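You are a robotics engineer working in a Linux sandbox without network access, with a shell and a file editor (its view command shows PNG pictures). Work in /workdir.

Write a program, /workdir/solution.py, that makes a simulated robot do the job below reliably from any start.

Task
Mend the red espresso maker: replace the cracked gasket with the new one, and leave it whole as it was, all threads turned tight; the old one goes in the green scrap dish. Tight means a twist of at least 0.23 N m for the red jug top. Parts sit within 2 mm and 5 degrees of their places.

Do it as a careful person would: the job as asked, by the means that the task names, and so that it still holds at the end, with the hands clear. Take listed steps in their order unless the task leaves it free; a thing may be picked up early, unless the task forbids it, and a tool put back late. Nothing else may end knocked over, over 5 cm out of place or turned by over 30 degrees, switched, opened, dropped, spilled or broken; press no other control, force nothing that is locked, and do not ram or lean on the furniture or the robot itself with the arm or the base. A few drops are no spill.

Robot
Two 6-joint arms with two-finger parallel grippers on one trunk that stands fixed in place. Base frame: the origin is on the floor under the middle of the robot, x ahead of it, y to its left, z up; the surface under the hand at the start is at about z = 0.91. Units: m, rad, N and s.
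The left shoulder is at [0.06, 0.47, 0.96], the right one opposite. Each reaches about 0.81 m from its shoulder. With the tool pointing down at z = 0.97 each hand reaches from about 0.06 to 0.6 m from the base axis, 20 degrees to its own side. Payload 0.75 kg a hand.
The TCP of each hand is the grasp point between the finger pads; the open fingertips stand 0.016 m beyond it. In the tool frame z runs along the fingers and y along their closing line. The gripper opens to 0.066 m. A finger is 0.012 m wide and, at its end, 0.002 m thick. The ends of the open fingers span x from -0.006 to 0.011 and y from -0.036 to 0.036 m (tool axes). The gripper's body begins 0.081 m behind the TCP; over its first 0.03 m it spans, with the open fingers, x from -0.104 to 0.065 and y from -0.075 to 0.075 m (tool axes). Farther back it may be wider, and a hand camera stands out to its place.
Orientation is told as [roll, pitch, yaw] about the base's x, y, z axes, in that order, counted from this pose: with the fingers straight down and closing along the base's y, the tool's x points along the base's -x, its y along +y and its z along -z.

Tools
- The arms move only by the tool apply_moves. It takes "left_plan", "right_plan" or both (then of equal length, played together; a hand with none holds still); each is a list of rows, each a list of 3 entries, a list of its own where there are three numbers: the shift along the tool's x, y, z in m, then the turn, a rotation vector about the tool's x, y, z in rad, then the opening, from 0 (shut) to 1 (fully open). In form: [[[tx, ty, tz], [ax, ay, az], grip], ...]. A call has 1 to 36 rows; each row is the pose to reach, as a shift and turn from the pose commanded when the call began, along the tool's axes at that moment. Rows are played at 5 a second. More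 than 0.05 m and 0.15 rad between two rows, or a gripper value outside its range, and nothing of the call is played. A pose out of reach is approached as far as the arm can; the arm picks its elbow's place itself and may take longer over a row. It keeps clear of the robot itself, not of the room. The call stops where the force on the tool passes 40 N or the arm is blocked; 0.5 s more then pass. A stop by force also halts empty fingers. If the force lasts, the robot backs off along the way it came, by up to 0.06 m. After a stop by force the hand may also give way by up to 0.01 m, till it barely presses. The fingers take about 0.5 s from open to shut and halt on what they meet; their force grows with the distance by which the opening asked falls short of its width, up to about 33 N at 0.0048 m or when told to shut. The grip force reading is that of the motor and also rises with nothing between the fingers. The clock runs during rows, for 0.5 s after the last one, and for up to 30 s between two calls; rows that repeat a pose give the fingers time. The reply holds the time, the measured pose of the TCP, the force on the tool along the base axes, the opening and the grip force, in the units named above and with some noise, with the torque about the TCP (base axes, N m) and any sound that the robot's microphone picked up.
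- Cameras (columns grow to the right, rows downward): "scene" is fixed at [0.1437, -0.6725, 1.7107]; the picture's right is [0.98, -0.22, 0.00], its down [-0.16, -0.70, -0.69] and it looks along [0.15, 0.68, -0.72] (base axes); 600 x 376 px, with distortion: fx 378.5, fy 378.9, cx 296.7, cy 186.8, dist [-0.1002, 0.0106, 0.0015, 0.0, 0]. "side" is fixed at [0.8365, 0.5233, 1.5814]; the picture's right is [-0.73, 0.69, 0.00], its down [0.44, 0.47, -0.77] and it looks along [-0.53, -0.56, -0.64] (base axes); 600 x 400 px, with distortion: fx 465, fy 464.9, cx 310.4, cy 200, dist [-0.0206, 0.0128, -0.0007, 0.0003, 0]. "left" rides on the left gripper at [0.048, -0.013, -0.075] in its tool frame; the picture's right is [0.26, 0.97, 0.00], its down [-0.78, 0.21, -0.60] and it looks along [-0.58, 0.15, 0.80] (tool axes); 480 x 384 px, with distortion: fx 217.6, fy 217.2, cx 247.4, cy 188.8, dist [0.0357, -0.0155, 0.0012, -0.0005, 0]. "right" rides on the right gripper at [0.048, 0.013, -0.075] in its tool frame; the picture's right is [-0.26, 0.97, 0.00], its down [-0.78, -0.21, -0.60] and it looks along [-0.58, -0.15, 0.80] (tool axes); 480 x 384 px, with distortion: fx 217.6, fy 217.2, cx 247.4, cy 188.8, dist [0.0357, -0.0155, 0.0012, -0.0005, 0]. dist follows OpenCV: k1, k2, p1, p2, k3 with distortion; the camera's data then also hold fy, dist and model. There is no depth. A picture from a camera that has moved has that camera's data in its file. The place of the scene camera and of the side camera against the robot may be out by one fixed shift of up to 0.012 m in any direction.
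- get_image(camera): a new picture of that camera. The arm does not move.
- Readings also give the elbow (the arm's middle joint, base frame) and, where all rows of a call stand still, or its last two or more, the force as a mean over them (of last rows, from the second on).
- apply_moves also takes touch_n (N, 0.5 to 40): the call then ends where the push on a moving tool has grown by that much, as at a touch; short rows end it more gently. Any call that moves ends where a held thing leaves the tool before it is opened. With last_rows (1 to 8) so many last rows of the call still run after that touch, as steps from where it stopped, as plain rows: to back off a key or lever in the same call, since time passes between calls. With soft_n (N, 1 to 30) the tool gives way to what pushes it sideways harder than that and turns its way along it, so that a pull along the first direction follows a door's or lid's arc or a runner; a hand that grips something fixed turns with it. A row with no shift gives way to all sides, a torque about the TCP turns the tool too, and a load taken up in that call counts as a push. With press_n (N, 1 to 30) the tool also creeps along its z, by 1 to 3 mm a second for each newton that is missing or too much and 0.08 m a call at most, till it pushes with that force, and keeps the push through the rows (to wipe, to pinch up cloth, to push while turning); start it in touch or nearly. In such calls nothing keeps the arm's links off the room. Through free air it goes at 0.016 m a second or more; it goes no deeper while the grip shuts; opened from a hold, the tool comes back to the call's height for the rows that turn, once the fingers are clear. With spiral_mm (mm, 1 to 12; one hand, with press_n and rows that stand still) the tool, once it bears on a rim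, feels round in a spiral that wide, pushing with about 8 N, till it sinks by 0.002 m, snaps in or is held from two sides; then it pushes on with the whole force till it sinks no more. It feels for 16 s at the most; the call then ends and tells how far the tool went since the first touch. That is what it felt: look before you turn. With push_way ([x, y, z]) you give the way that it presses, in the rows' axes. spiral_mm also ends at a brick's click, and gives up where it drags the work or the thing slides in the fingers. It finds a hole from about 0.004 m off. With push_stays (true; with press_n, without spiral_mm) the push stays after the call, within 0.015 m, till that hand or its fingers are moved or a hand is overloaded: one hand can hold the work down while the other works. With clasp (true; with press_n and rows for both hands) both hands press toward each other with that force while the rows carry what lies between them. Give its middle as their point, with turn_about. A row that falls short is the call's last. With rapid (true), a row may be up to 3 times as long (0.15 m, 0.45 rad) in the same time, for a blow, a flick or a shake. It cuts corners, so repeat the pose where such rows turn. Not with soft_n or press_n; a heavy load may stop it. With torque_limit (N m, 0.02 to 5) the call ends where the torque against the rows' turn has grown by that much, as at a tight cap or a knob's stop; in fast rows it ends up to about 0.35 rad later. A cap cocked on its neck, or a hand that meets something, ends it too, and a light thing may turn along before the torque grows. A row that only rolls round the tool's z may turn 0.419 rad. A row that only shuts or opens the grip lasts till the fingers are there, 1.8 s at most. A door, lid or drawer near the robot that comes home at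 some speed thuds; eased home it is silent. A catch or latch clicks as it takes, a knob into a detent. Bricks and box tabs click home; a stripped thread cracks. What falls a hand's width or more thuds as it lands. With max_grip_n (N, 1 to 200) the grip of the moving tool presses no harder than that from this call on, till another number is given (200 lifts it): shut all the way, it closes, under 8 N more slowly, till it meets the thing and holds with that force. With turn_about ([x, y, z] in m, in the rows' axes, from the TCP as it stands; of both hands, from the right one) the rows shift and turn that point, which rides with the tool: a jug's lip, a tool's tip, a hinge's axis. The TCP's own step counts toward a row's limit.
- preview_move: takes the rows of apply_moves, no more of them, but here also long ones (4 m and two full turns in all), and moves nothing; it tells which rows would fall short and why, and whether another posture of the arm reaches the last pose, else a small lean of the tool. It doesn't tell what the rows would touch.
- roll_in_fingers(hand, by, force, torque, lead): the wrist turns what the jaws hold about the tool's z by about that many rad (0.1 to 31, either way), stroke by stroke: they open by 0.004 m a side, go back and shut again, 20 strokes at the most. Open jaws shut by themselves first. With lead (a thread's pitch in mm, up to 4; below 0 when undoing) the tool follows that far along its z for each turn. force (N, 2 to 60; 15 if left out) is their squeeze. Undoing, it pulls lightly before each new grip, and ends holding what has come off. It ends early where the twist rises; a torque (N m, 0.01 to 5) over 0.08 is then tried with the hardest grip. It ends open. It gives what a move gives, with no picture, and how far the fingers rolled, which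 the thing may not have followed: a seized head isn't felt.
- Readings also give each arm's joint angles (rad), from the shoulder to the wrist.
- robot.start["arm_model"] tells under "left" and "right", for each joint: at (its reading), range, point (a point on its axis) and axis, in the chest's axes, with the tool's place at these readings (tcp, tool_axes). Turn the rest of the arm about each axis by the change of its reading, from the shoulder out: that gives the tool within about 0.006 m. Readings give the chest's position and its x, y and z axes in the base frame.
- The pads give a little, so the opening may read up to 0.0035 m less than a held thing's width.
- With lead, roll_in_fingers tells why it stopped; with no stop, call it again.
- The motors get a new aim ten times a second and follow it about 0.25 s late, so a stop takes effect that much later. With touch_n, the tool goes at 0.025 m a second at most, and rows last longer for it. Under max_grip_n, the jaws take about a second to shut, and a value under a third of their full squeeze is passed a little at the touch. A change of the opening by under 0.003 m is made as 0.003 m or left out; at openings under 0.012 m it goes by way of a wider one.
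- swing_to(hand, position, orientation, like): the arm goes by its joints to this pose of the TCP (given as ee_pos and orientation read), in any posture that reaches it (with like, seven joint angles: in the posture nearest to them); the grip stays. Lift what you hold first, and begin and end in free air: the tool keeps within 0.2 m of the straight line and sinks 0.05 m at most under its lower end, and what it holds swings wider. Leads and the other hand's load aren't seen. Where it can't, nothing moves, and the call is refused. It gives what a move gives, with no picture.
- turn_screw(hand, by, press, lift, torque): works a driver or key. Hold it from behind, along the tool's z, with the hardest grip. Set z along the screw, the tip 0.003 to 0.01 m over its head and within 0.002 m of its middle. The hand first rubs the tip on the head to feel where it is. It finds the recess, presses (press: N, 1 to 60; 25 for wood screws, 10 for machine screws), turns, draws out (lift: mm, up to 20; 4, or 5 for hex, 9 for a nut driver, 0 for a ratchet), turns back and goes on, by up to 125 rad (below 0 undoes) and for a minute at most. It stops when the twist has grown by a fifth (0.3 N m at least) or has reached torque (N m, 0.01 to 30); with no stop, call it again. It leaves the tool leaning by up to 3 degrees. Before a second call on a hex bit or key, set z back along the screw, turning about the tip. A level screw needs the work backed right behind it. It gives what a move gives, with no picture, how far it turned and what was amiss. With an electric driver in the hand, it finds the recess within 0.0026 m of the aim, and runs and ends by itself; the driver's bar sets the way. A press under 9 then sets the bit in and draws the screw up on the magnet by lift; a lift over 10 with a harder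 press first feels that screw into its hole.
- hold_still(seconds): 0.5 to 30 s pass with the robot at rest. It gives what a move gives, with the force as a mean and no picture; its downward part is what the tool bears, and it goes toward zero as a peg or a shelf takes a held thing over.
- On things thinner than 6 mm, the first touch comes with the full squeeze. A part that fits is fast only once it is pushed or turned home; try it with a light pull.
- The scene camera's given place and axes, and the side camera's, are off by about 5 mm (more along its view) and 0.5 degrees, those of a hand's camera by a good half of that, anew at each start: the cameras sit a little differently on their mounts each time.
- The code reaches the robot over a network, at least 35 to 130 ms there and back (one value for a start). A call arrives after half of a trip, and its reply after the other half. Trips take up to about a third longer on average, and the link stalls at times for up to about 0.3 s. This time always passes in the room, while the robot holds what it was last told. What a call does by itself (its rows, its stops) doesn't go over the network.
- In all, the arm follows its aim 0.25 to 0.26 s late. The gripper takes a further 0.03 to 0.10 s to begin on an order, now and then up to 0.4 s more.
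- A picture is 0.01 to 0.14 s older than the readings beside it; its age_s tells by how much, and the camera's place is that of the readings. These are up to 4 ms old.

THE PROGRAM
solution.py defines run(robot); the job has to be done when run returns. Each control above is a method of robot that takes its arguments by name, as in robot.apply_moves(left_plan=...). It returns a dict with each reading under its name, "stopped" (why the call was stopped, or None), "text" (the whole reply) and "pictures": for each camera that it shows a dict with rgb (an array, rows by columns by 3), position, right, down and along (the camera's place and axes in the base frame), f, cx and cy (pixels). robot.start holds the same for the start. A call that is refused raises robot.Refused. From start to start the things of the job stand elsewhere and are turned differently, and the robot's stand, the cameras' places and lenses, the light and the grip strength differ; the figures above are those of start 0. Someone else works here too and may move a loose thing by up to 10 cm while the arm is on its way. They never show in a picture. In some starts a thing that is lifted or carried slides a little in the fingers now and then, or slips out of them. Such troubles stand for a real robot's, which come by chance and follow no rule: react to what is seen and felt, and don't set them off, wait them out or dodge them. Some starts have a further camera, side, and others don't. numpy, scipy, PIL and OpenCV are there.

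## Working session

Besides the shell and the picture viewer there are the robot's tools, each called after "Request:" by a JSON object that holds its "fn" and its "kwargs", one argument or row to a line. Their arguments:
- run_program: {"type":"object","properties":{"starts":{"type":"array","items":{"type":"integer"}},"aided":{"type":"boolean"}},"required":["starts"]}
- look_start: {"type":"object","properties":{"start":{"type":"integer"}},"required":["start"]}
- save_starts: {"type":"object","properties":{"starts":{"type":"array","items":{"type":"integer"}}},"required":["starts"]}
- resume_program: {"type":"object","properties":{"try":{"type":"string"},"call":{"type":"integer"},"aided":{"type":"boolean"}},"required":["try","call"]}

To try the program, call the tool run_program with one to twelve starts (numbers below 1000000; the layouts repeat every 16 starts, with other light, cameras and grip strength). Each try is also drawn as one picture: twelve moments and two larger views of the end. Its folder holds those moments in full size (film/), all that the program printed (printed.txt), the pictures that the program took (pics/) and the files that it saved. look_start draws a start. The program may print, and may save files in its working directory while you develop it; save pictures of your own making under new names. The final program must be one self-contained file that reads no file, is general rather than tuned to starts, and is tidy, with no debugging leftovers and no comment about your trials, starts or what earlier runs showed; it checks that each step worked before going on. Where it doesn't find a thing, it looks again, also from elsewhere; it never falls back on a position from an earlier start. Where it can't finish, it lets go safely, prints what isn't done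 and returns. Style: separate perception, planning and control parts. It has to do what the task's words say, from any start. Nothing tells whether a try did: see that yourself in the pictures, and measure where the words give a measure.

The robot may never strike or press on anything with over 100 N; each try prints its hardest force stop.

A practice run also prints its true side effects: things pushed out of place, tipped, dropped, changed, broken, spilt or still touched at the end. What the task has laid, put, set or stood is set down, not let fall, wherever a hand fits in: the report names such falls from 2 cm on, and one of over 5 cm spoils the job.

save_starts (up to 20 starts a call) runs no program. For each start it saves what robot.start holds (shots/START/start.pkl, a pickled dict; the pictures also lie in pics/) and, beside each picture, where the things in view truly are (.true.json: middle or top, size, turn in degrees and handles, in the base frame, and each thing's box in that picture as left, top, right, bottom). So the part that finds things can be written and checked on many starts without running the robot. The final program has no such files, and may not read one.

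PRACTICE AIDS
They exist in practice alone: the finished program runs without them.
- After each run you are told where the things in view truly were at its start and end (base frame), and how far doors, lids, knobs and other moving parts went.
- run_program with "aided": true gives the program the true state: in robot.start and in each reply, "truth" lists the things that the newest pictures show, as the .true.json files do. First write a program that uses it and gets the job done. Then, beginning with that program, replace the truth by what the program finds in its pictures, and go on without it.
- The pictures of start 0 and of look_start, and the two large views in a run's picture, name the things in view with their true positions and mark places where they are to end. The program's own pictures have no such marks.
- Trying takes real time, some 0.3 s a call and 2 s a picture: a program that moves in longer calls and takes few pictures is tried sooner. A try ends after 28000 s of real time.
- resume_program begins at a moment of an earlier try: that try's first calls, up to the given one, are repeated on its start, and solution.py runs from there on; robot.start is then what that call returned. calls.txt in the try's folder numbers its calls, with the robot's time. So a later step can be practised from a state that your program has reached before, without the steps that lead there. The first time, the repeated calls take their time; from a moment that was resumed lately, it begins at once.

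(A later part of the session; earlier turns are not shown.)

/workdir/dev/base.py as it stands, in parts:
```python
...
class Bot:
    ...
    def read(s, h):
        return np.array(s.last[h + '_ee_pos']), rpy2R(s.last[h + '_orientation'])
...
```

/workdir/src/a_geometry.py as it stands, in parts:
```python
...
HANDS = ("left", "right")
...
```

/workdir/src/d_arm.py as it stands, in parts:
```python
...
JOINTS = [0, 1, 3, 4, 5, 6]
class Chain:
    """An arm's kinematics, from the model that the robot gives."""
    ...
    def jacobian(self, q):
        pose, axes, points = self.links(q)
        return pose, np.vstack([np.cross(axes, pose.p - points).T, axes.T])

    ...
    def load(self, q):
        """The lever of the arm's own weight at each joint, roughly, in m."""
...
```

```bash
cd /workdir; cat src/c_things.py src/d_arm.py
```

```text
# ----------------------------------------------------------------------------
# Perception: the things of the job
# ----------------------------------------------------------------------------

# The espresso maker's measures. The jug's frame lies where the boiler's foot is while the two are screwed together,
# with x toward the handle.
RED_PROFILE = [(0.0293 + 0.0077 * share, 0.0705 + 0.0605 * share) for share in np.linspace(0, 1, 13)] + [
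    (0.0260, 0.1358), (0.0150, 0.1398)]
LID_HEIGHT, LID_RADIUS = 0.131, 0.037
KNOB_HEIGHT, KNOB_RADIUS = 0.1525, 0.008
HANDLE_LINE = np.array([[0.044, 0, 0.122], [0.050, 0, 0.122], [0.056, 0, 0.120], [0.061, 0, 0.115],
                        [0.063, 0, 0.108], [0.063, 0, 0.100], [0.063, 0, 0.092], [0.063, 0, 0.084]])
SPOUT_LINE = np.array([[-0.039, 0, 0.128], [-0.042, 0, 0.128], [-0.044, 0, 0.129], [-0.039, 0, 0.123]])


def redness(view):
    colour = view.colour
    return (colour[..., 0] - colour[..., 1:].max(2)) / (colour.sum(2) + 0.25)


def blobs(mask, least):
    """The connected parts of a mask with so many pixels or more, the largest first."""
    count, labels, stats, _ = cv2.connectedComponentsWithStats(mask.astype(np.uint8))
    order = sorted(range(1, count), key=lambda k: -stats[k, cv2.CC_STAT_AREA])
    return [labels == k for k in order if stats[k, cv2.CC_STAT_AREA] >= least]


def pixels_of(mask):
    return np.argwhere(mask)[:, ::-1].astype(float)


def in_work_area(place):
    return 0.2 < place[0] < 0.72 and -0.5 < place[1] < 0.62


def silhouette(view, pose, profile):
    """Outline of a convex turned shape: its points in the shape's frame, their pixels and outward normals."""
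    points = np.vstack([circle(radius, height, 96) for radius, height in profile])
    local = view.pose.inward(pose.outward(points))
    if local[:, 2].min() < 0.01:
        return points[:0], np.zeros((0, 2)), np.zeros((0, 2))
    flat = (local[:, :2] / local[:, 2:] * 200).astype(np.float32)
    corners = points[cv2.convexHull(flat, returnPoints=False).ravel()]
    corners = np.vstack([corners, corners[:1]])
    way = np.r_[0, np.cumsum(np.linalg.norm(np.diff(view.project(pose.outward(corners)), axis=0), axis=1))]
    marks = np.linspace(0, way[-1], 110, endpoint=False)
    points = np.stack([np.interp(marks, way, corners[:, k]) for k in range(3)], 1)
    pixels = view.project(pose.outward(points))
    along = unit(np.roll(pixels, -1, 0) - np.roll(pixels, 1, 0))
    normals = np.c_[along[:, 1], -along[:, 0]]
    return points, pixels, normals * np.sign(((pixels - pixels.mean(0)) * normals).sum())


def fit_edges(views, guess, spread, find_edges, reaches, free_size=False):
    """Fits a thing's pose to edges. find_edges(view, pose, size, reach) gives model points, the pixels where their
    edges were found, the edges' normals and how many were sought. Gives pose, size and the share that fits."""
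    spread = np.r_[np.maximum(spread, 1e-6), 0.03 if free_size else 1e-6]
    step, share = np.zeros(7), 0.0
    for reach in reaches:
        pose = guess.nudged(step[:6])
        marks = [(view,) + find_edges(view, pose, 1 + step[6], reach) for view in views]

        def misfit(scaled):
            step = scaled * spread
            pose = guess.nudged(step[:6])
            parts = [((view.project(pose.outward(points * (1 + step[6]))) - pixels) * normals).sum(1) / 0.6
                     for view, points, pixels, normals, _ in marks]
            return np.concatenate(parts + [scaled])

        if sum(len(mark[1]) for mark in marks) < 12:
            return guess, 1.0, 0.0
        fit = least_squares(misfit, step / spread, loss="cauchy", f_scale=max(1.0, reach / 3), max_nfev=20)
        step = fit.x * spread
        share = (np.abs(fit.fun[:-7]) < 2.0).sum() / max(1, sum(mark[4] for mark in marks))
    return guess.nudged(step[:6]), 1 + step[6], float(share)


def jug_edges(view, pose, size, reach):
    points, pixels, normals = silhouette(view, pose, np.array(RED_PROFILE) * size)
    if not len(points):
        return points, pixels, normals, 0
    offset, fall, inner, outer = strongest_fall(redness(view), pixels, normals, reach, 1.5)
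    pixels = pixels + offset[:, None] * normals
    beyond = pixels + 2.5 * normals
    hidden = map_coordinates(view.colour.max(2), beyond.T[::-1], order=1, mode="nearest") < 0.4
    sought = view.inside(pixels, 3) & ~hidden
    good = sought & (fall > 0.06) & (outer < 0.6 * inner)
    return points[good] / size, pixels[good], normals[good], max(int(sought.sum()), 40)


def spot_jug(view, lift=0.0):
    """Rough place of the upright jug from the red patch in one picture, or None."""
    mask = cv2.morphologyEx((redness(view) > 0.17).astype(np.uint8), cv2.MORPH_CLOSE, disc(2))
    for blob in blobs(mask, 40)[:3]:
        middle = pixels_of(blob).mean(0)
        if view.rays(middle)[2] * (COUNTER + 0.108 + lift - view.pose.p[2]) <= 0:
            continue
        place = view.at_height(middle, 0.108 + lift)
        if in_work_area(place):
            pose = upright(place[0], place[1], lift)
            outline = silhouette(view, pose, RED_PROFILE)[1]
            if len(outline) and 0.25 < blob.sum() / cv2.contourArea(outline.astype(np.float32)) < 1.8:
                return pose
    return None


def handle_yaw(views, pose):
    """The turn of the jug about its own axis that best puts its handle on dark and its spout on red."""
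    angles = np.radians(np.arange(0, 360, 2.0))
    score = np.zeros(len(angles))
    across = np.array([[0, -0.003, 0], [0, 0, 0], [0, 0.003, 0]])
    handle = (HANDLE_LINE[:, None] + across).reshape(-1, 3)
    for view in views:
        body = np.zeros(view.light.shape, np.uint8)
        outline = silhouette(view, pose, RED_PROFILE)[1]
        if not len(outline):
            continue
        cv2.fillConvexPoly(body, outline.round().astype(np.int32), 1)
        red = np.clip(redness(view) / 0.2, 0, 1)
        dark = np.clip((0.65 - view.colour.max(2)) / 0.3, 0, 1) * (1 - red)
        fingers = finger_mask(view)
        for k, angle in enumerate(angles):
            turned = pose @ Pose([0, 0, 0], turn(UP * angle))
            for line, image, weight in ((handle, dark, 1.0), (SPOUT_LINE, red, 0.6)):
                points = turned.outward(line)
                over = view.sample(body, points) > 0
                behind = np.linalg.norm(points - view.pose.p, axis=1) > norm(pose.outward([0, 0, 0.11]) - view.pose.p)
                told = view.shows(points) & ~(view.sample(fingers, points) > 0) & ~(over & (behind | (image is red)))
                score[k] += weight * ((view.sample(image, points) - 0.5) * told).mean()
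    score = np.convolve(np.r_[score[-2:], score, score[:2]], np.ones(5) / 5, "valid")
    return pose @ Pose([0, 0, 0], turn(UP * angles[score.argmax()]))


def finger_mask(view):
    """Where a hand's own fingers may stand in its picture."""
    mask = np.zeros(view.light.shape, np.uint8)
    if view.camera in HANDS:
        corners = np.array([[0.0105, 0.0, 0.018], [-0.0015, -0.0005, 0.017], [-0.0285, 0.007, -0.060],
                            [0.0175, 0.0165, -0.018], [0.0245, 0.001, -0.035], [0.0245, 0.030, -0.035],
                            [0.0245, 0.003, -0.060], [0.0245, 0.030, -0.060]])
        for side in (-1, 1):
            local = view.mount.inward((corners + [0, view.opening / 2, 0]) * [1, side, 1])
            flat = local[:, :2] / np.maximum(local[:, 2:], 0.005) * view.focal + view.centre
            cv2.fillConvexPoly(mask, cv2.convexHull(flat.round().astype(np.int32)), 1)
        mask = cv2.dilate(mask, disc(2))
    return mask


# ----------------------------------------------------------------------------
# Planning: the arms' kinematics
# ----------------------------------------------------------------------------

JOINTS = [0, 1, 3, 4, 5, 6]


class Chain:
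    """An arm's kinematics, from the model that the robot gives."""

    def __init__(self, start, hand):
        model = start["arm_model"][hand]
        chest = Pose(start["chest position"], squared_up(np.array(start["chest axes"]).T))
        self.zero = np.array(model["at"])[JOINTS]
        self.axes = unit(np.array(model["axis"])[JOINTS]) @ chest.R.T
        self.points = chest.outward(np.array(model["point"])[JOINTS])
        self.tool = chest @ Pose(model["tcp"], squared_up(np.array(model["tool_axes"]).T))
        self.limits = np.array(model["range"])[JOINTS]
        self.shoulder = self.points[1]

    def links(self, q):
        """The tool's pose, and each joint's axis and a point on it."""
        R, shift, axes, points = np.eye(3), np.zeros(3), [], []
        for axis, point, angle in zip(self.axes, self.points, q - self.zero):
            axes.append(R @ axis)
            points.append(R @ point + shift)
            r = turn(axis * angle)
            shift = shift + R @ (point - r @ point)
            R = R @ r
        return Pose(shift, R) @ self.tool, np.array(axes), np.array(points)

    def pose(self, q):
        return self.links(q)[0]

    def jacobian(self, q):
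        pose, axes, points = self.links(q)
        return pose, np.vstack([np.cross(axes, pose.p - points).T, axes.T])

    def solve(self, goal, q):
        """Joint angles near q for a pose, and by how much they miss it."""
        q, weight = np.array(q, float), np.repeat([1.0, 0.2], 3)
        for _ in range(60):
            pose, jacobian = self.jacobian(q)
            miss, jacobian = pose.step_to(goal) * weight, jacobian * weight[:, None]
            if norm(miss) < 2e-6:
                break
            step = np.linalg.solve(jacobian.T @ jacobian + 2e-5 * np.eye(6), jacobian.T @ miss)
            q = np.clip(q + step * min(1, 0.3 / (np.abs(step).max() + 1e-12)), self.limits[:, 0], self.limits[:, 1])
        return q, norm(miss)

    def load(self, q):
        """The lever of the arm's own weight at each joint, roughly, in m."""
        pose, axes, points = self.links(q)
        masses = ((1, (points[1] + points[2]) / 2, 0.25), (2, points[3], 0.3), (4, pose.outward([0, 0, -0.11]), 0.45))
        lever = np.zeros(6)
        for last, centre, share in masses:
            lever[:last + 1] -= share * np.cross(axes[:last + 1], centre - points[:last + 1])[:, 2]
        return lever


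# ----------------------------------------------------------------------------
# Control: one arm
# ----------------------------------------------------------------------------

class Link:
    """The robot, with its latest readings."""

    def __init__(self, robot):
        self.robot = robot
        self.readings = robot.start

    def call(self, name, **arguments):
        reply = getattr(self.robot, name)(**arguments)
        if "left_ee_pos" in reply:
            self.readings = reply
        return reply

    def view(self, camera):
        return View(camera, self.call("get_image", camera=camera)["pictures"][camera])


class Arm:
    """Moves a hand to true poses. The joints' zero errors are learned from located pictures, and the friction's
    dead band is made up for in the commands."""

    def __init__(self, link, hand, counter):
        self.link, self.hand, self.counter = link, hand, counter
        start = link.robot.start
        self.chain = Chain(start, hand)
        self.nominal_mount = self.chain.tool.inverse() @ View(hand, start["pictures"][hand]).told
        self.mount = self.nominal_mount
        self.forget()
        self.command = self.read_q()
        self.grip = min(1.0, self.opening / FULL_OPENING)
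        self.goal = None

    # What is known about the arm

    def reading(self, name):
        return self.link.readings[f"{self.hand}_{name}"]

    @property
    def opening(self):
        return float(self.reading("opening"))

    def read_q(self):
        return np.array(self.reading("joint angles"))[JOINTS]

    def forget(self):
        self.errors = np.zeros(9)
        self.doubt = np.diag(np.r_[0.02, 0.02, 0.03, 0.06, 0.04, 0.04, 0.008, 0.008, 0.004] ** 2)
        self.learned_at = None

    def pose_at(self, q):
        return self.chain.pose(q + self.errors[:6]).shifted(self.errors[6:])

    @property
    def pose(self):
        return self.pose_at(self.read_q())

    def q_for(self, goal, near=None):
        near = self.read_q() if near is None else near
        q, miss = self.chain.solve(goal.shifted(-self.errors[6:]), near + self.errors[:6])
        return q - self.errors[:6], miss

    def learn(self, view):
        """Kalman step on the joints' zero errors and the arm's place in the map."""
        if self.learned_at is not None:
            moved = np.minimum(np.abs(view.q - self.learned_at), 0.3) + 0.01
            self.doubt = self.doubt + np.diag(np.r_[moved * 0.02 ** 2, [moved.max() * 0.001 ** 2] * 3])
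        self.learned_at = view.q
        seen = view.pose @ self.mount.inverse()
        before = self.errors
        for _ in range(2):
            jacobian = np.c_[self.chain.jacobian(view.q + self.errors[:6])[1], np.eye(6)[:, :3]]
            miss = self.pose_at(view.q).step_to(seen) + jacobian @ (self.errors - before)
            noise = np.diag(np.repeat([0.0002, 0.001], 3) ** 2)
            gain = self.doubt @ jacobian.T @ np.linalg.inv(jacobian @ self.doubt @ jacobian.T + noise)
            self.errors = before + gain @ miss
        self.doubt = (np.eye(9) - gain @ jacobian) @ self.doubt

    def look(self):
        """A picture from this hand, located on the counter if that can be done."""
        view = self.link.view(self.hand)
        view.q, view.opening, view.mount = self.read_q(), self.opening, self.mount
        view.pose = self.pose @ self.mount
        if self.counter.locate(view, wide=self.learned_at is None):
            self.learn(view)
        return view

    # Moves

    def sag_and_band(self, q):
        lever = self.chain.load(q)
        sag = lever * [0, 0.07, 0.04, 0, 0, 0]
        band = np.array([0.003, 0.004, 0.004, 0.004, 0.005, 0.005]) + np.abs(lever) * [0, 0.055, 0.04, 0, 0, 0]
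        return sag, band

    def _rows(self, commands, grip):
        base = self.chain.pose(self.command).inverse()
        steps = [base @ self.chain.pose(q) for q in commands]
        return [[step.p.tolist(), turn_of(step.R).tolist(), float(grip)] for step in steps]

    def play(self, commands, grip=None, **options):
        """Sends joint commands as rows; tells why the call was stopped, if it was."""
        self.grip = self.grip if grip is None else grip
        for first in range(0, len(commands), 36):
            part = commands[first:first + 36]
            reply = self.link.call("apply_moves", **{f"{self.hand}_plan": self._rows(part, self.grip)}, **options)
            self.command = part[-1]
            if reply["stopped"]:
                self.command = self.read_q()
                return reply["stopped"]
        return None

    def _spaced(self, commands, stride=0.04, twist=0.12):
        """The commands with more put between them where a row would be too long."""
        spaced, last = [], self.command
        for q in commands:
            step = self.chain.pose(last).step_to(self.chain.pose(q))
            count = max(1, math.ceil(max(norm(step[:3]) / stride, norm(step[3:]) / twist, np.abs(q - last).max() / 0.3)))
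            spaced += [last + (q - last) * k / count for k in range(1, count + 1)]
            last = q
        return spaced

    def _led(self, path):
        """Commands that bring the joints along a path in spite of sag and friction."""
        commands, at = [], self.read_q()
        for q in path:
            sag, band = self.sag_and_band(q)
            commands.append(q - sag + band * np.clip((q - at) / 0.003, -1, 1))
            at = np.where(np.abs(q - at) > 0.003, q, at)
        return commands

    def line(self, goal, stride=0.025, twist=0.1):
        """Joint path along a straight line to a pose."""
        here, q, path = self.pose, self.read_q(), []
        step = here.step_to(goal)
        count = max(1, math.ceil(max(norm(step[:3]) / stride, norm(step[3:]) / twist)))
        for k in range(1, count + 1):
            q, miss = self.q_for(here.nudged(step * k / count), q)
            if miss > 0.002:
                raise Trouble(f"the {self.hand} arm does not reach")
            path.append(q)
        return path

    def move(self, goal, stride=0.025, twist=0.1, grip=None, **options):
        self.goal = goal
        commands = self._spaced(self._led(self.line(goal, stride, twist)))
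        return self.play(commands + commands[-1:], grip, **options)

    def swing(self, q):
        """Goes by the joints to these angles; this also fixes the commanded pose anew."""
        command = self._led([q])[0]
        pose = self.chain.pose(command)
        orientation = Rotation.from_matrix(pose.R @ TOOL_DOWN).as_euler("xyz")
        self.link.call("swing_to", hand=self.hand, position=pose.p.tolist(), orientation=orientation.tolist(),
                       like=np.insert(command, 2, 0.0).tolist())
        self.command = command

    def relax(self, grip=None, rows=1, **options):
        """Commands the place where the arm is, so that it neither creeps nor pushes."""
        q = self.read_q()
        return self.play(self._spaced([q - self.sag_and_band(q)[0]]) + [q - self.sag_and_band(q)[0]] * (rows - 1), grip, **options)

    def settle(self, goal, tolerance=0.0007, lean=0.01, tries=10):
        """Fine positioning in free air by the joint readings."""
        last, last_way = None, np.zeros(6)
        for _ in range(tries):
            miss = self.pose.step_to(goal)
            if norm(miss[:3]) < tolerance and norm(miss[3:]) < lean:
                return True
            q, now = self.q_for(goal)[0], self.read_q()
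            short = q - now
            sag, band = self.sag_and_band(q)
            way = np.sign(short) * (np.abs(short) > 0.0013)
            stuck = np.zeros(6) if last is None else (way == last_way) & (np.abs(now - last) < 0.001)
            push = np.maximum((self.command + short - q + sag) * way + 0.12 * band * stuck, 0.55 * band)
            self.play(self._spaced([np.where(way != 0, q, now) - sag + way * np.minimum(push, 1.6 * band + 0.01)]))
            last, last_way = now, way
        return False
```

```bash
cd /workdir; cat dev/hook.py dev/common.py dev/e4.py dev/mont.py
```

```text
import pickle, time
np.set_printoptions(suppress=True, linewidth=200, precision=4)
class Logged:
    def __init__(s, robot):
        s.r = robot; s.start = robot.start; s.Refused = robot.Refused; s.log = []; s.truth = robot.start.get('truth')
    def __getattr__(s, name):
        def f(**k):
            r = getattr(s.r, name)(**k); s.log.append((name, k, r))
            if r.get('truth'): s.truth = r['truth']
            return r
        return f
    def dump(s, extra=None):
        pickle.dump((s.start, s.log), open('log.pkl', 'wb'))
        if extra is not None: pickle.dump(extra, open('extra.pkl', 'wb'))
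    def tr(s, *names):
        for t in s.truth or []:
            if any(n in t['name'] for n in names or ('boiler', 'gasket', 'jug', 'funnel', 'basket', 'filter', 'plate')):
                print('      truth', t['name'], t.get('centre'), t.get('yaw'), t.get('tilt'), t.get('foot_top_z'), t.get('size'))
def fmt(step): return '%s mm %s deg' % ((step[:3] * 1000).round(1), np.degrees(step[3:]).round(2))
def fpose(P): return '%s tilt %.1f yaw %.1f' % ((P.p * 1000).round(1), math.degrees(P.tilt), math.degrees(P.yaw))
def run(robot):
    robot = Logged(robot); seen = []
    try: explore(robot, seen)
    finally: robot.dump([(v.camera, v.pose.p, v.pose.R, v.located) for v in seen])

def rep(arm, tag, goal=None):
    q = arm.read_q()
    print(tag, arm.hand, 'n', len(arm.link.robot.log), 't', arm.link.readings['clock'], 'q', q.round(2), 'dq', ((q - arm.command) * 1000).round(0), 'sag', [(a * 1000).round(0)[1:3] for a in arm.sag_and_band(q)], '' if goal is None else fmt(goal.step_to(arm.pose)), 'F', arm.reading('force'), 'T', arm.reading('torque'), 'o', arm.opening, arm.reading('grasp_force'), arm.link.readings['stopped'])

def survey(robot, seen):
    link = Link(robot); cm = CounterMap()
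    arms = {h: Arm(link, h, cm) for h in HANDS}
    L, R = arms['left'], arms['right']
    scene = View('scene', robot.start['pictures']['scene']); cm.add(scene); seen.append(scene)
    jug = spot_jug(scene); print('jug', fpose(jug))
    views = {h: [] for h in HANDS}
    for arm, places in ((L, [(0.33, 0.38, 1.15, -0.3), (0.34, 0.20, 1.15, -0.7)]), (R, [(0.32, -0.25, 1.15, 0.7), (0.30, -0.08, 1.15, 1.0)])):
        for x, y, z, yaw in places:
            goal = Pose([x, y, z], tool_axes(0, 0, yaw))
            arm.swing(arm.q_for(goal)[0]); rep(arm, 'swing', goal)
            v = arm.look(); seen.append(v); print('  located', v.located, v.matches, fmt(v.told.step_to(v.pose)))
            views[arm.hand].append(v)
            if v.located: cm.add(v)
        arm.mount = fit_mount(arm.nominal_mount, views[arm.hand]); print('mount', fmt(arm.nominal_mount.step_to(arm.mount)))
        for v in views[arm.hand]: v.mount = arm.mount
    cm.adjust()
    vs = [v for v in cm.views if v.camera in HANDS]
    jug, size, share = fit_edges(vs, jug, [.03, .03, 0, 0, 0, 0], jug_edges, (25, 15, 8, 4, 3), True); print('jug', fpose(jug), size, share)
    cm.rescale(jug.p, 1 / size)
    jug = handle_yaw(vs, jug); print('jug', fpose(jug))
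    for arm in arms.values():
        arm.forget()
        for v in views[arm.hand]: arm.learn(v)
        print('errors', np.degrees(arm.errors[:6]).round(2), (arm.errors[6:] * 1000).round(1))
    return link, cm, L, R, jug

def explore(robot, seen):
    link, cm, L, R, jug = survey(robot, seen)
    def look(arm):
        before = arm.pose; v = arm.look(); seen.append(v); print('  located', v.located, v.matches, 'surprise', fmt(before.step_to(arm.pose))); robot.tr('boiler', 'jug', 'crack', 'funnel', 'basket'); return v
    az = bearing(jug.p - R.chain.shoulder)
    Rh = tool_axes(0, -math.radians(90 - 24), az)
    def hold_pose(jug, back, up=0.0):
        return Pose(jug.p + UP * (0.040 + up) - heading(az) * back - Rh @ [0.0045, 0, 0.0165], Rh)
    R.swing(R.q_for(Pose(jug.p + UP * 0.2 - heading(az) * 0.2, tool_axes(0, -0.5, az)))[0])
    R.move(hold_pose(jug, 0.10, 0.05)); rep(R, 'far', R.goal); v = look(R)
    j2, size, share = fit_edges([v], jug, [.01, .01, 0.005, 0, 0, 0], jug_edges, (15, 8, 4, 3)); print('jug', fpose(j2), size, share)
    R.move(hold_pose(jug, 0.06, 0.0)); rep(R, 'low', R.goal); v = look(R)
    R.move(hold_pose(jug, 0.035, 0.0), 0.01); rep(R, 'near', R.goal); print(R.settle(R.goal)); rep(R, 'near', R.goal); v = look(R)
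    j2, size, share = fit_edges([v], jug, [.002, .002, 0.002, 0, 0, 0], jug_edges, (15, 8, 4, 3)); print('jug', fpose(j2), size, share)
    for back in (0.015, 0.005, -0.003):
        R.move(hold_pose(jug, back, 0.0), 0.005); rep(R, 'in', R.goal); print(R.settle(R.goal)); rep(R, 'in', R.goal); v = look(R)
        j2, size, share = fit_edges([v], jug, [.002, .002, 0.002, 0, 0, 0], jug_edges, (15, 8, 4, 3)); print('jug', fpose(j2), size, share)
    R.relax(); R.relax(0.0, 4); rep(R, 'shut', R.goal); v = look(R)
    az = bearing(jug.p - L.chain.shoulder)
    Rt = tool_axes(0, 0, az - 0.5)
    goal = Pose(jug.p + UP * (KNOB_HEIGHT + 0.04), Rt)
    L.move(goal); rep(L, 'above', goal); v = look(L)
    jug, size, share = fit_edges([v], jug, [.01, .01, 0, 0, 0, 0], jug_edges, (15, 8, 4, 3)); print('jug', fpose(jug), size, share)
    goal = Pose(jug.p + UP * KNOB_HEIGHT - Rt @ [0.001, 0, 0.007], Rt)
    L.move(goal, 0.01, grip=0.5); rep(L, 'at', goal)
    print(L.settle(goal)); rep(L, 'settled', goal); v = look(L); rep(L, 'seen', goal)
    L.relax(); L.relax(0.0, 3); rep(L, 'shut', goal); v = look(L); rep(L, 'seen', goal)
    sgn = np.sign(L.chain.links(L.read_q())[1][5][2])
    for k in range(12):
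        q = L.command + [0, 0, 0, 0, 0, sgn * 0.06]
        L.play([q] * 4); rep(L, 'turn')
        if k % 3 == 2: v = look(L)
    look(R)
import sys
from PIL import Image, ImageDraw
def mont(files, out, cols=3, scale=1.0):
    ims=[Image.open(f).convert('RGB') for f in files]
    w=int(max(i.size[0] for i in ims)*scale); h=int(max(i.size[1] for i in ims)*scale)
    rows=(len(ims)+cols-1)//cols
    M=Image.new('RGB',(w*cols,h*rows))
    for k,(f,i) in enumerate(zip(files,ims)):
        i=i.resize((int(i.size[0]*scale),int(i.size[1]*scale)),Image.BICUBIC)
        ImageDraw.Draw(i).text((4,4),f.split('/')[-1],fill=(255,255,0))
        M.paste(i,((k%cols)*w,(k//cols)*h))
    M.save(out)
if __name__=='__main__':
    mont(sys.argv[3:], '/workdir/pics/m.png', int(sys.argv[1]), float(sys.argv[2]))
```

```bash
cd /workdir; ls runs/005_start0 runs/005_start0/pics runs/005_start0/film; cat start0/pics/000_scene.true.json 2>/dev/null | head -50; ls start0 start0/pics
```

```text
runs/005_start0:
calls.txt
extra.pkl
film
film.png
log.pkl
pics
printed.txt
solution.py

runs/005_start0/film:
00_0s.png
01_6s.png
02_21s.png
03_26s.png
04_32s.png
05_44s.png
06_50s.png
07_61s.png
08_66s.png
09_71s.png
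10_84s.png
11_87s.png

runs/005_start0/pics:
000_left.json
000_left.png
000_right.json
000_right.png
000_scene.json
000_scene.png
000_side.json
000_side.png
002_left.json
002_left.png
004_left.json
004_left.png
007_right.json
007_right.png
009_right.json
009_right.png
013_right.json
013_right.png
015_right.json
015_right.png
029_right.json
029_right.png
043_right.json
043_right.png
057_right.json
057_right.png
060_right.json
060_right.png
064_right.json
064_right.png
066_left.json
066_left.png
076_left.json
076_left.png
080_left.json
080_left.png
085_left.json
085_left.png
090_left.json
090_left.png
094_left.json
094_left.png
099_left.json
099_left.png
100_right.json
100_right.png
start0:
pics

start0/pics:
000_left.json
000_left.png
000_right.json
000_right.png
000_scene.json
000_scene.png
000_side.json
000_side.png
```

View /workdir/start0/pics/000_side.png

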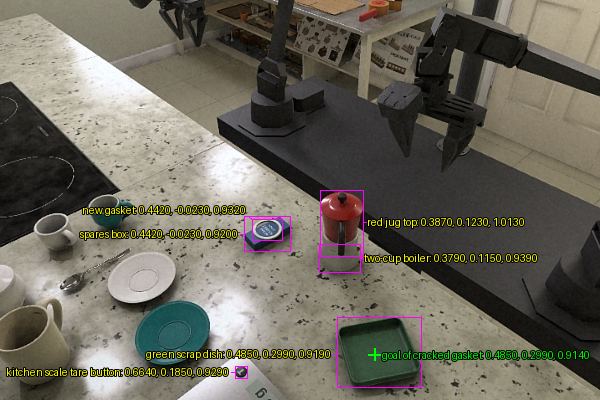

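View /workdir/runs/005_start0/film.png

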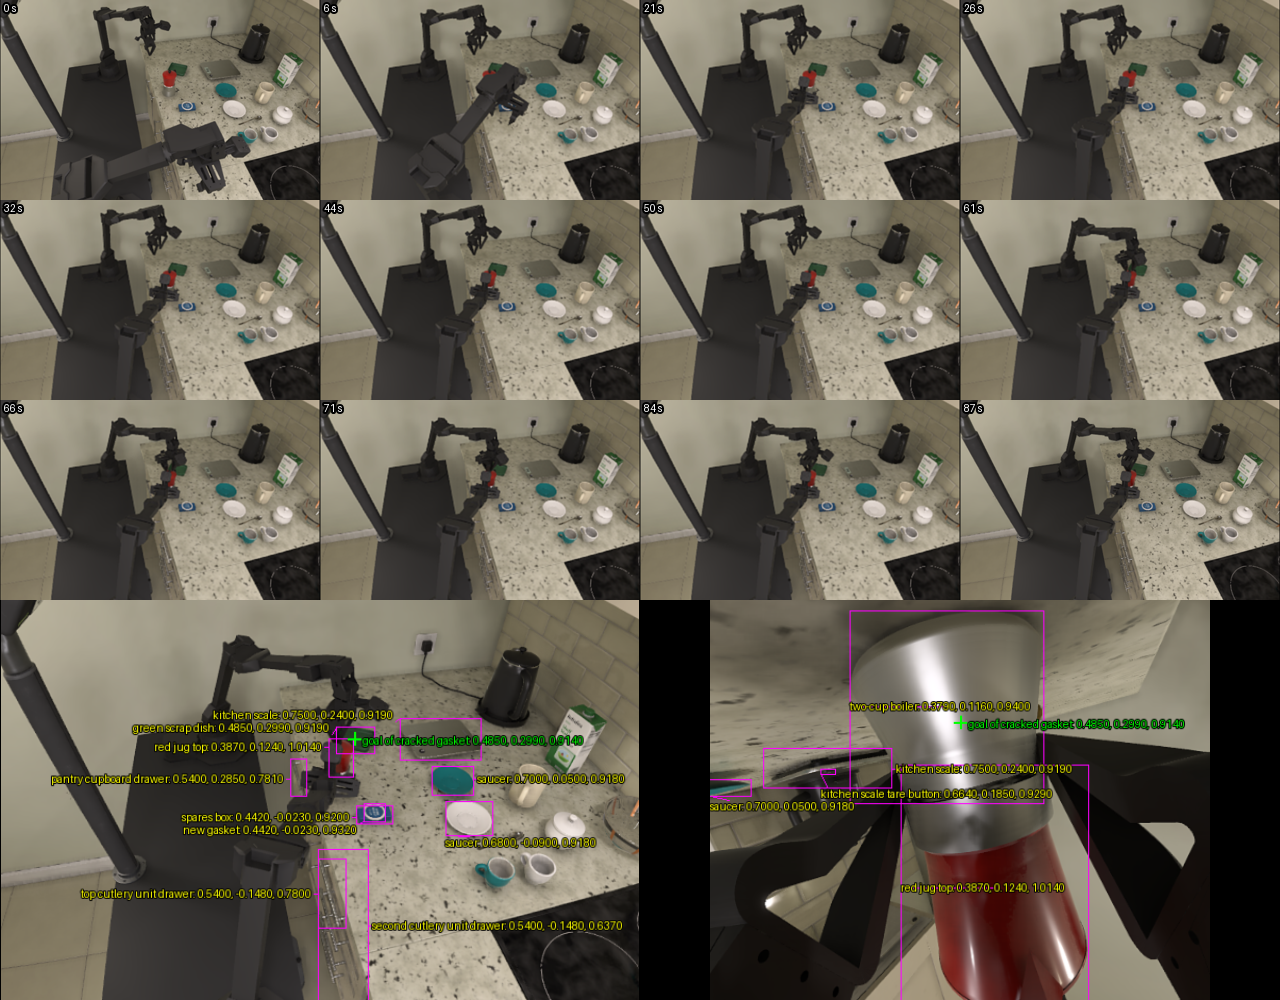

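```bash
cd /workdir; python3 dev/mont.py 2 1.5 runs/005_start0/pics/029_right.png runs/005_start0/pics/064_right.png runs/005_start0/pics/080_left.png runs/005_start0/pics/100_right.png
```

```text
(no output)
```

View /workdir/pics/m.png

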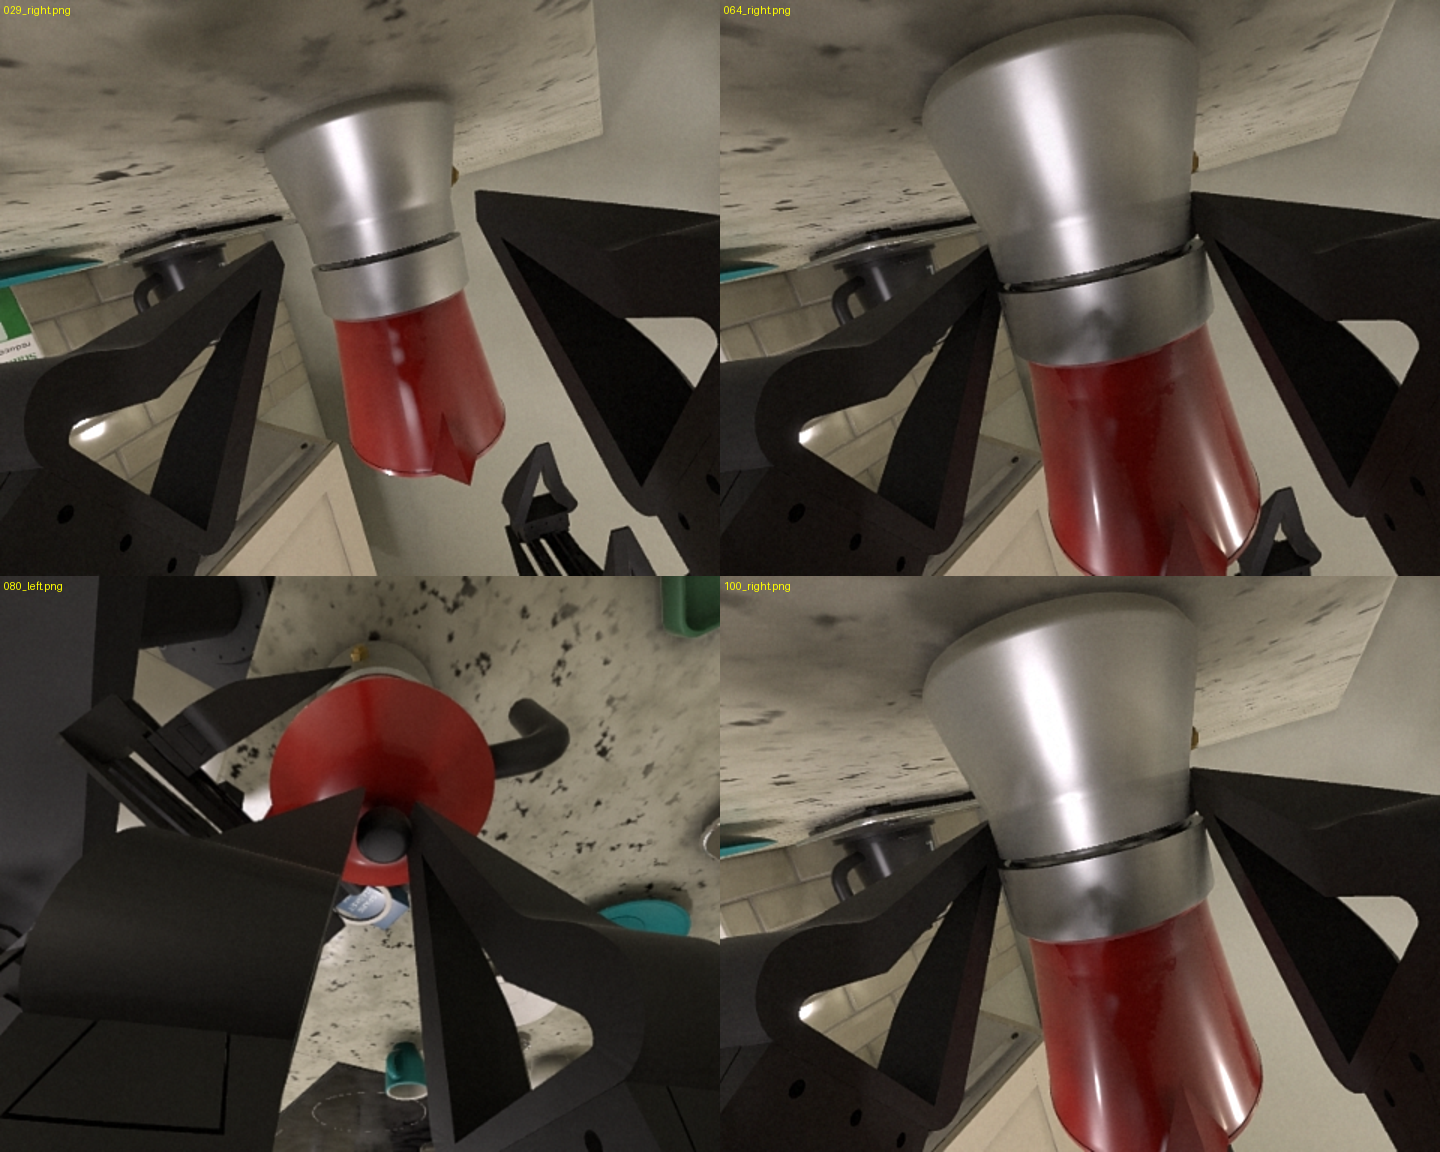

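```bash
cd /workdir; cat > dev/lib.py <<'EOF'
import glob
for f in sorted(glob.glob('/workdir/src/*.py')) + ['/workdir/dev/hook.py']:
    exec(compile(open(f).read(), f, 'exec'))
EOF
cat > dev/k1.py <<'EOF'
exec(open('/workdir/dev/lib.py').read())
import re
start, log = pickle.load(open('runs/005_start0/log.pkl','rb'))
ch = {h: Chain(start,h) for h in HANDS}
rows=[]
for line in open('runs/005_start0/printed.txt'):
    m=re.search(r'(left|right) n (\d+) t .*? dq \[(.*?)\]', line)
    if not m: continue
    h=m[1]; n=int(m[2]); dq=np.array([float(x) for x in m[3].split()])/1000
    k=n-1
    while h+'_force' not in log[k][2]: k-=1
    r=log[k][2]
    q=np.array(r[h+'_joint angles'])[JOINTS]
    W=np.r_[r[h+'_force'], r[h+'_torque']]
    tau=ch[h].jacobian(q)[1].T@W
    print(h, q.round(2), (dq*1000).round(), tau.round(2), ch[h].load(q).round(3))
    rows.append((dq,tau,ch[h].load(q)))
dq,tau,ld=(np.array(a) for a in zip(*rows))
for j in range(6):
    A=np.c_[dq[:,j],ld[:,j],np.ones(len(dq))]
    c=np.linalg.lstsq(A,tau[:,j],rcond=None)[0]
    print(j,c,np.std(A@c-tau[:,j]))
print(log[60][2]['text'])
print(start['arm_model']['left'])
EOF
python3 dev/k1.py
```

```text
left [ 0.32 -0.21  1.5   0.    1.85  0.02] [ 6. 28. -2. -0.  2.  3.] [ 0.2  -0.22 -2.06  0.17 -1.08  0.01] [0.    0.185 0.187 0.    0.    0.   ]
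left [0.73 0.16 1.06 0.12 1.94 0.05] [-4. -2. 21. -3. -6. -2.] [ 0.02  0.38  2.16 -0.18  1.5   0.03] [ 0.     0.275  0.182 -0.004 -0.001  0.   ]
right [ 0.7  -0.02  1.29  0.    1.87  0.  ] [-6. -2. 17.  0.  4.  2.] [0.18 0.94 2.38 0.08 1.37 0.04] [ 0.     0.233  0.186 -0.     0.     0.   ]
right [ 1.03  0.5   0.57 -0.02  2.06  0.07] [ -4.  -7.  33.   4. -15.  -1.] [-0.21  1.66  2.82 -0.02  2.28 -0.03] [0.    0.342 0.171 0.001 0.001 0.   ]
right [ 1.09  0.18  1.93  0.05 -0.13 -0.03] [  2.  -2.  -1.  15.  13. -14.] [ 0.08 -1.77 -1.6  -0.01 -0.54 -0.  ] [0.    0.303 0.204 0.    0.037 0.   ]
right [ 1.09  0.38  1.8  -0.06 -0.21  0.09] [  6.   0.  13.  19.  16. -19.] [-0.45 -1.    1.18 -0.    0.43 -0.02] [ 0.     0.343  0.196 -0.     0.037  0.   ]
right [ 1.09  0.45  1.7  -0.05 -0.16  0.07] [ 2. -1. 19. -1.  2. -0.] [ 0.52 -0.01  2.08 -0.01  0.57  0.02] [ 0.     0.362  0.201 -0.     0.037  0.   ]
right [ 1.09  0.45  1.7  -0.03 -0.18  0.05] [  5.  45.   8.  40.  -1. -37.] [-0.14  1.65 -0.2   0.02  0.18  0.01] [ 0.     0.362  0.2   -0.     0.037  0.   ]
right [ 1.09  0.51  1.59 -0.05 -0.12  0.07] [ 3.  7.  9.  1.  3. -3.] [-0.19  0.06  1.9   0.06  0.51  0.06] [ 0.     0.38   0.206 -0.     0.037  0.   ]
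right [ 1.09  0.51  1.6  -0.06 -0.13  0.08] [  0.  26.   8. -24.   0.  19.] [0.5  1.18 0.5  0.01 0.13 0.03] [ 0.     0.378  0.205 -0.     0.037  0.   ]
right [ 1.09  0.54  1.54 -0.05 -0.11  0.08] [  1.   8.  12. -11.  -2.  12.] [-0.07 -0.52  1.47  0.01  0.38  0.01] [ 0.     0.387  0.207 -0.     0.037  0.   ]
right [ 1.09  0.53  1.55 -0.08 -0.11  0.1 ] [  1.   7.  19. -33.   0.  30.] [ 0.25 -0.16  1.56 -0.01  0.54  0.01] [ 0.     0.385  0.208 -0.     0.037  0.   ]
right [ 1.09  0.56  1.5  -0.02 -0.08  0.04] [ -4.   3.  14.  22.   6. -22.] [ 0.23 -1.09  1.41 -0.01  0.38 -0.01] [ 0.     0.393  0.209 -0.     0.037  0.   ]
right [ 1.09  0.56  1.5  -0.05 -0.08  0.08] [ -4.  27.  -3.   9.  14. -14.] [ 0.79 -0.27 -1.52 -0.02 -0.42  0.  ] [ 0.     0.393  0.209 -0.     0.037  0.   ]
right [ 1.09  0.56  1.5  -0.08 -0.08  0.09] [  0.  27.   8. -16.   5.   9.] [ 0.31 -0.05  1.37  0.04  0.38  0.05] [ 0.     0.392  0.209 -0.     0.037  0.   ]
left [ 0.79  0.48  0.73  0.11  1.94 -0.51] [-3. -5. 29. -1. -6.  7.] [0.44 1.41 2.7  0.12 2.05 0.02] [ 0.     0.35   0.182 -0.004 -0.001  0.   ]
left [ 0.79  0.43  0.92  0.11  1.8  -0.51] [ 1. 41.  6. -3.  3. -1.] [-0.83 -0.86 -2.88 -0.25 -2.18  0.01] [ 0.     0.347  0.19  -0.004 -0.     0.   ]
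left [ 0.79  0.44  0.92  0.11  1.8  -0.51] [ 2.  8. 15.  0. -5.  1.] [-0.16 -0.98 -1.33  0.05 -0.61 -0.05] [ 0.     0.348  0.19  -0.004 -0.     0.   ]
left [ 0.79  0.44  0.92  0.11  1.8  -0.51] [ 2.  8. 15.  0. -5.  1.] [-0.16 -0.98 -1.33  0.05 -0.61 -0.05] [ 0.     0.348  0.19  -0.004 -0.     0.   ]
left [ 0.79  0.44  0.92  0.11  1.8  -0.51] [ 0. 24.  8.  0.  0.  0.] [-0.19 -0.02 -0.71 -0.03 -0.68  0.01] [ 0.     0.348  0.19  -0.004 -0.     0.   ]
left [ 0.79  0.44  0.92  0.11  1.8  -0.51] [ 0. 24.  8.  0.  0.  0.] [-0.19 -0.02 -0.71 -0.03 -0.68  0.01] [ 0.     0.348  0.19  -0.004 -0.     0.   ]
left [ 0.79  0.43  0.92  0.11  1.79 -0.46] [ -2.  22.  11.   0.  -5. -11.] [-0.32 -2.77 -3.79  0.12 -1.9  -0.16] [ 0.     0.348  0.19  -0.004 -0.     0.   ]
left [ 0.79  0.43  0.92  0.11  1.8  -0.4 ] [ -2.  22.   9.  -2.   0. -12.] [-0.11 -0.96  0.32  0.    0.8  -0.2 ] [ 0.     0.348  0.19  -0.004 -0.     0.   ]
left [ 0.79  0.43  0.92  0.11  1.8  -0.35] [  0.  22.   9.   0.   0. -14.] [-0.69  0.29 -0.14 -0.3  -0.2  -0.2 ] [ 0.     0.347  0.19  -0.004 -0.     0.   ]
left [ 0.79  0.43  0.92  0.11  1.8  -0.28] [  0.  22.   8.   0.   5. -11.] [ 0.05  0.2   0.01 -0.03  0.   -0.12] [ 0.     0.347  0.19  -0.004 -0.     0.   ]
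left [ 0.79  0.43  0.92  0.11  1.79 -0.22] [  0.  22.   8.   0.  -2. -10.] [-0.05 -0.46 -1.47  0.04 -1.04 -0.11] [ 0.     0.348  0.19  -0.004 -0.     0.   ]
left [ 0.79  0.43  0.92  0.11  1.8  -0.17] [  0.  22.   8.  -2.   2. -15.] [ 0.22 -0.49  0.73  0.07  0.93 -0.18] [ 0.     0.347  0.19  -0.004 -0.     0.   ]
left [ 0.79  0.43  0.92  0.11  1.8  -0.11] [  0.  22.   8.   0.   2. -20.] [-0.47 -0.45 -1.47 -0.23 -1.05 -0.12] [ 0.     0.347  0.19  -0.004 -0.     0.   ]
left [ 0.79  0.43  0.92  0.11  1.8  -0.04] [  0.  22.   8.   0.   3. -12.] [ 0.19  0.1   1.52  0.01  1.33 -0.23] [ 0.     0.347  0.19  -0.004 -0.     0.   ]
left [0.79 0.43 0.92 0.11 1.8  0.01] [  0.  22.   6.   2.   2. -15.] [ 0.29 -0.17  0.38  0.    0.47 -0.13] [ 0.     0.347  0.19  -0.004 -0.     0.   ]
left [0.79 0.43 0.92 0.11 1.8  0.08] [ 0. 22.  6.  0.  5. -8.] [-0.03 -0.45  0.84 -0.07  1.13 -0.14] [ 0.     0.347  0.19  -0.004 -0.     0.   ]
left [0.79 0.43 0.92 0.11 1.8  0.13] [  0.  22.   6.   0.   0. -13.] [-0.04  0.68 -0.51 -0.01 -0.78 -0.15] [ 0.     0.347  0.19  -0.004 -0.     0.   ]
left [0.79 0.43 0.92 0.11 1.8  0.19] [  0.  22.   6.   0.   3. -13.] [ 0.05 -0.18 -0.11  0.07 -0.02 -0.19] [ 0.     0.347  0.19  -0.004 -0.     0.   ]
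0 [-32.0978   0.       0.0016] 0.32573876031810545
1 [-0.4164 -1.1196  0.2314] 0.9122238231212845
2 [159.7399  51.9561 -11.5889] 1.1955813885415865
3 [-0.1163 13.3302  0.0227] 0.09603673235928503
4 [-48.2257  12.297    0.0216] 0.9786145322963267
5 [ 3.1274  0.     -0.0366] 0.07701354540599811
clock: 62.1
left_ee_pos: [0.3776, 0.1199, 1.0729]
left_orientation: [-0.096, -0.044, -1.325]
left_force: [-8.0, 7.0, -4.4]
left_torque: [-0.07, -0.09, 0.04]
left_opening: 0.033
left_grasp_force: 0.0
left_joint angles: [0.791, 0.442, 0.0, 0.909, 0.106, 1.801, -0.515]
left_elbow: [0.188, 0.341, 1.2062]
right_ee_pos: [0.3639, 0.1131, 0.9612]
right_orientation: [0.049, -1.155, 1.042]
right_force: [-1.9, -2.8, -0.1]
right_torque: [0.12, -0.02, -0.01]
right_opening: 0.0626
right_grasp_force: 33.2
right_joint angles: [1.089, 0.56, 0.0, 1.499, -0.079, -0.073, 0.096]
right_elbow: [0.1571, -0.284, 1.1821]
left joints allow a turn about the tool's z of: [2.443, -3.491]
chest position: [-0.0, -0.0001, 0.96]
chest axes: [[1.0, 0.0, 0.0], [0.0, 1.0, 0.0], [0.0, 0.0, 1.0]]
{'at': [0.85591, 0.00576, 0.00017, 1.25926, 0.0007, 1.8874, 0.85451], 'range': [[-3.05433, 3.05433], [-1.81514, 1.22173], [0.0, 0.0], [0.03491, 3.10669], [-3.05433, 3.05433], [-1.8326, 2.19911], [-3.05433, 3.05433]], 'point': [[0.06, 0.47, -0.048], [0.06, 0.47, 0.0], [0.06, 0.47, 0.0], [0.1002, 0.4237, 0.2996], [0.2252, 0.2797, 0.3598], [0.2877, 0.2077, 0.3899], [0.2869, 0.2085, 0.2852]], 'axis': [[0.0, 0.0, -1.0], [0.7551, 0.6556, 0.0], [0.0, 0.0, 0.0], [0.7551, 0.6556, 0.0], [-0.6252, 0.7201, -0.3009], [0.7553, 0.6554, -0.0007], [0.0077, -0.0079, 0.9999]], 'slides': [False, False, False, False, False, False, False], 'tcp': [0.2863, 0.2093, 0.1902], 'tool_axes': [[-1.0, 0.0007, 0.007], [0.0007, 1.0, 0.0079], [-0.0069, 0.0079, -0.9999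]]}
```

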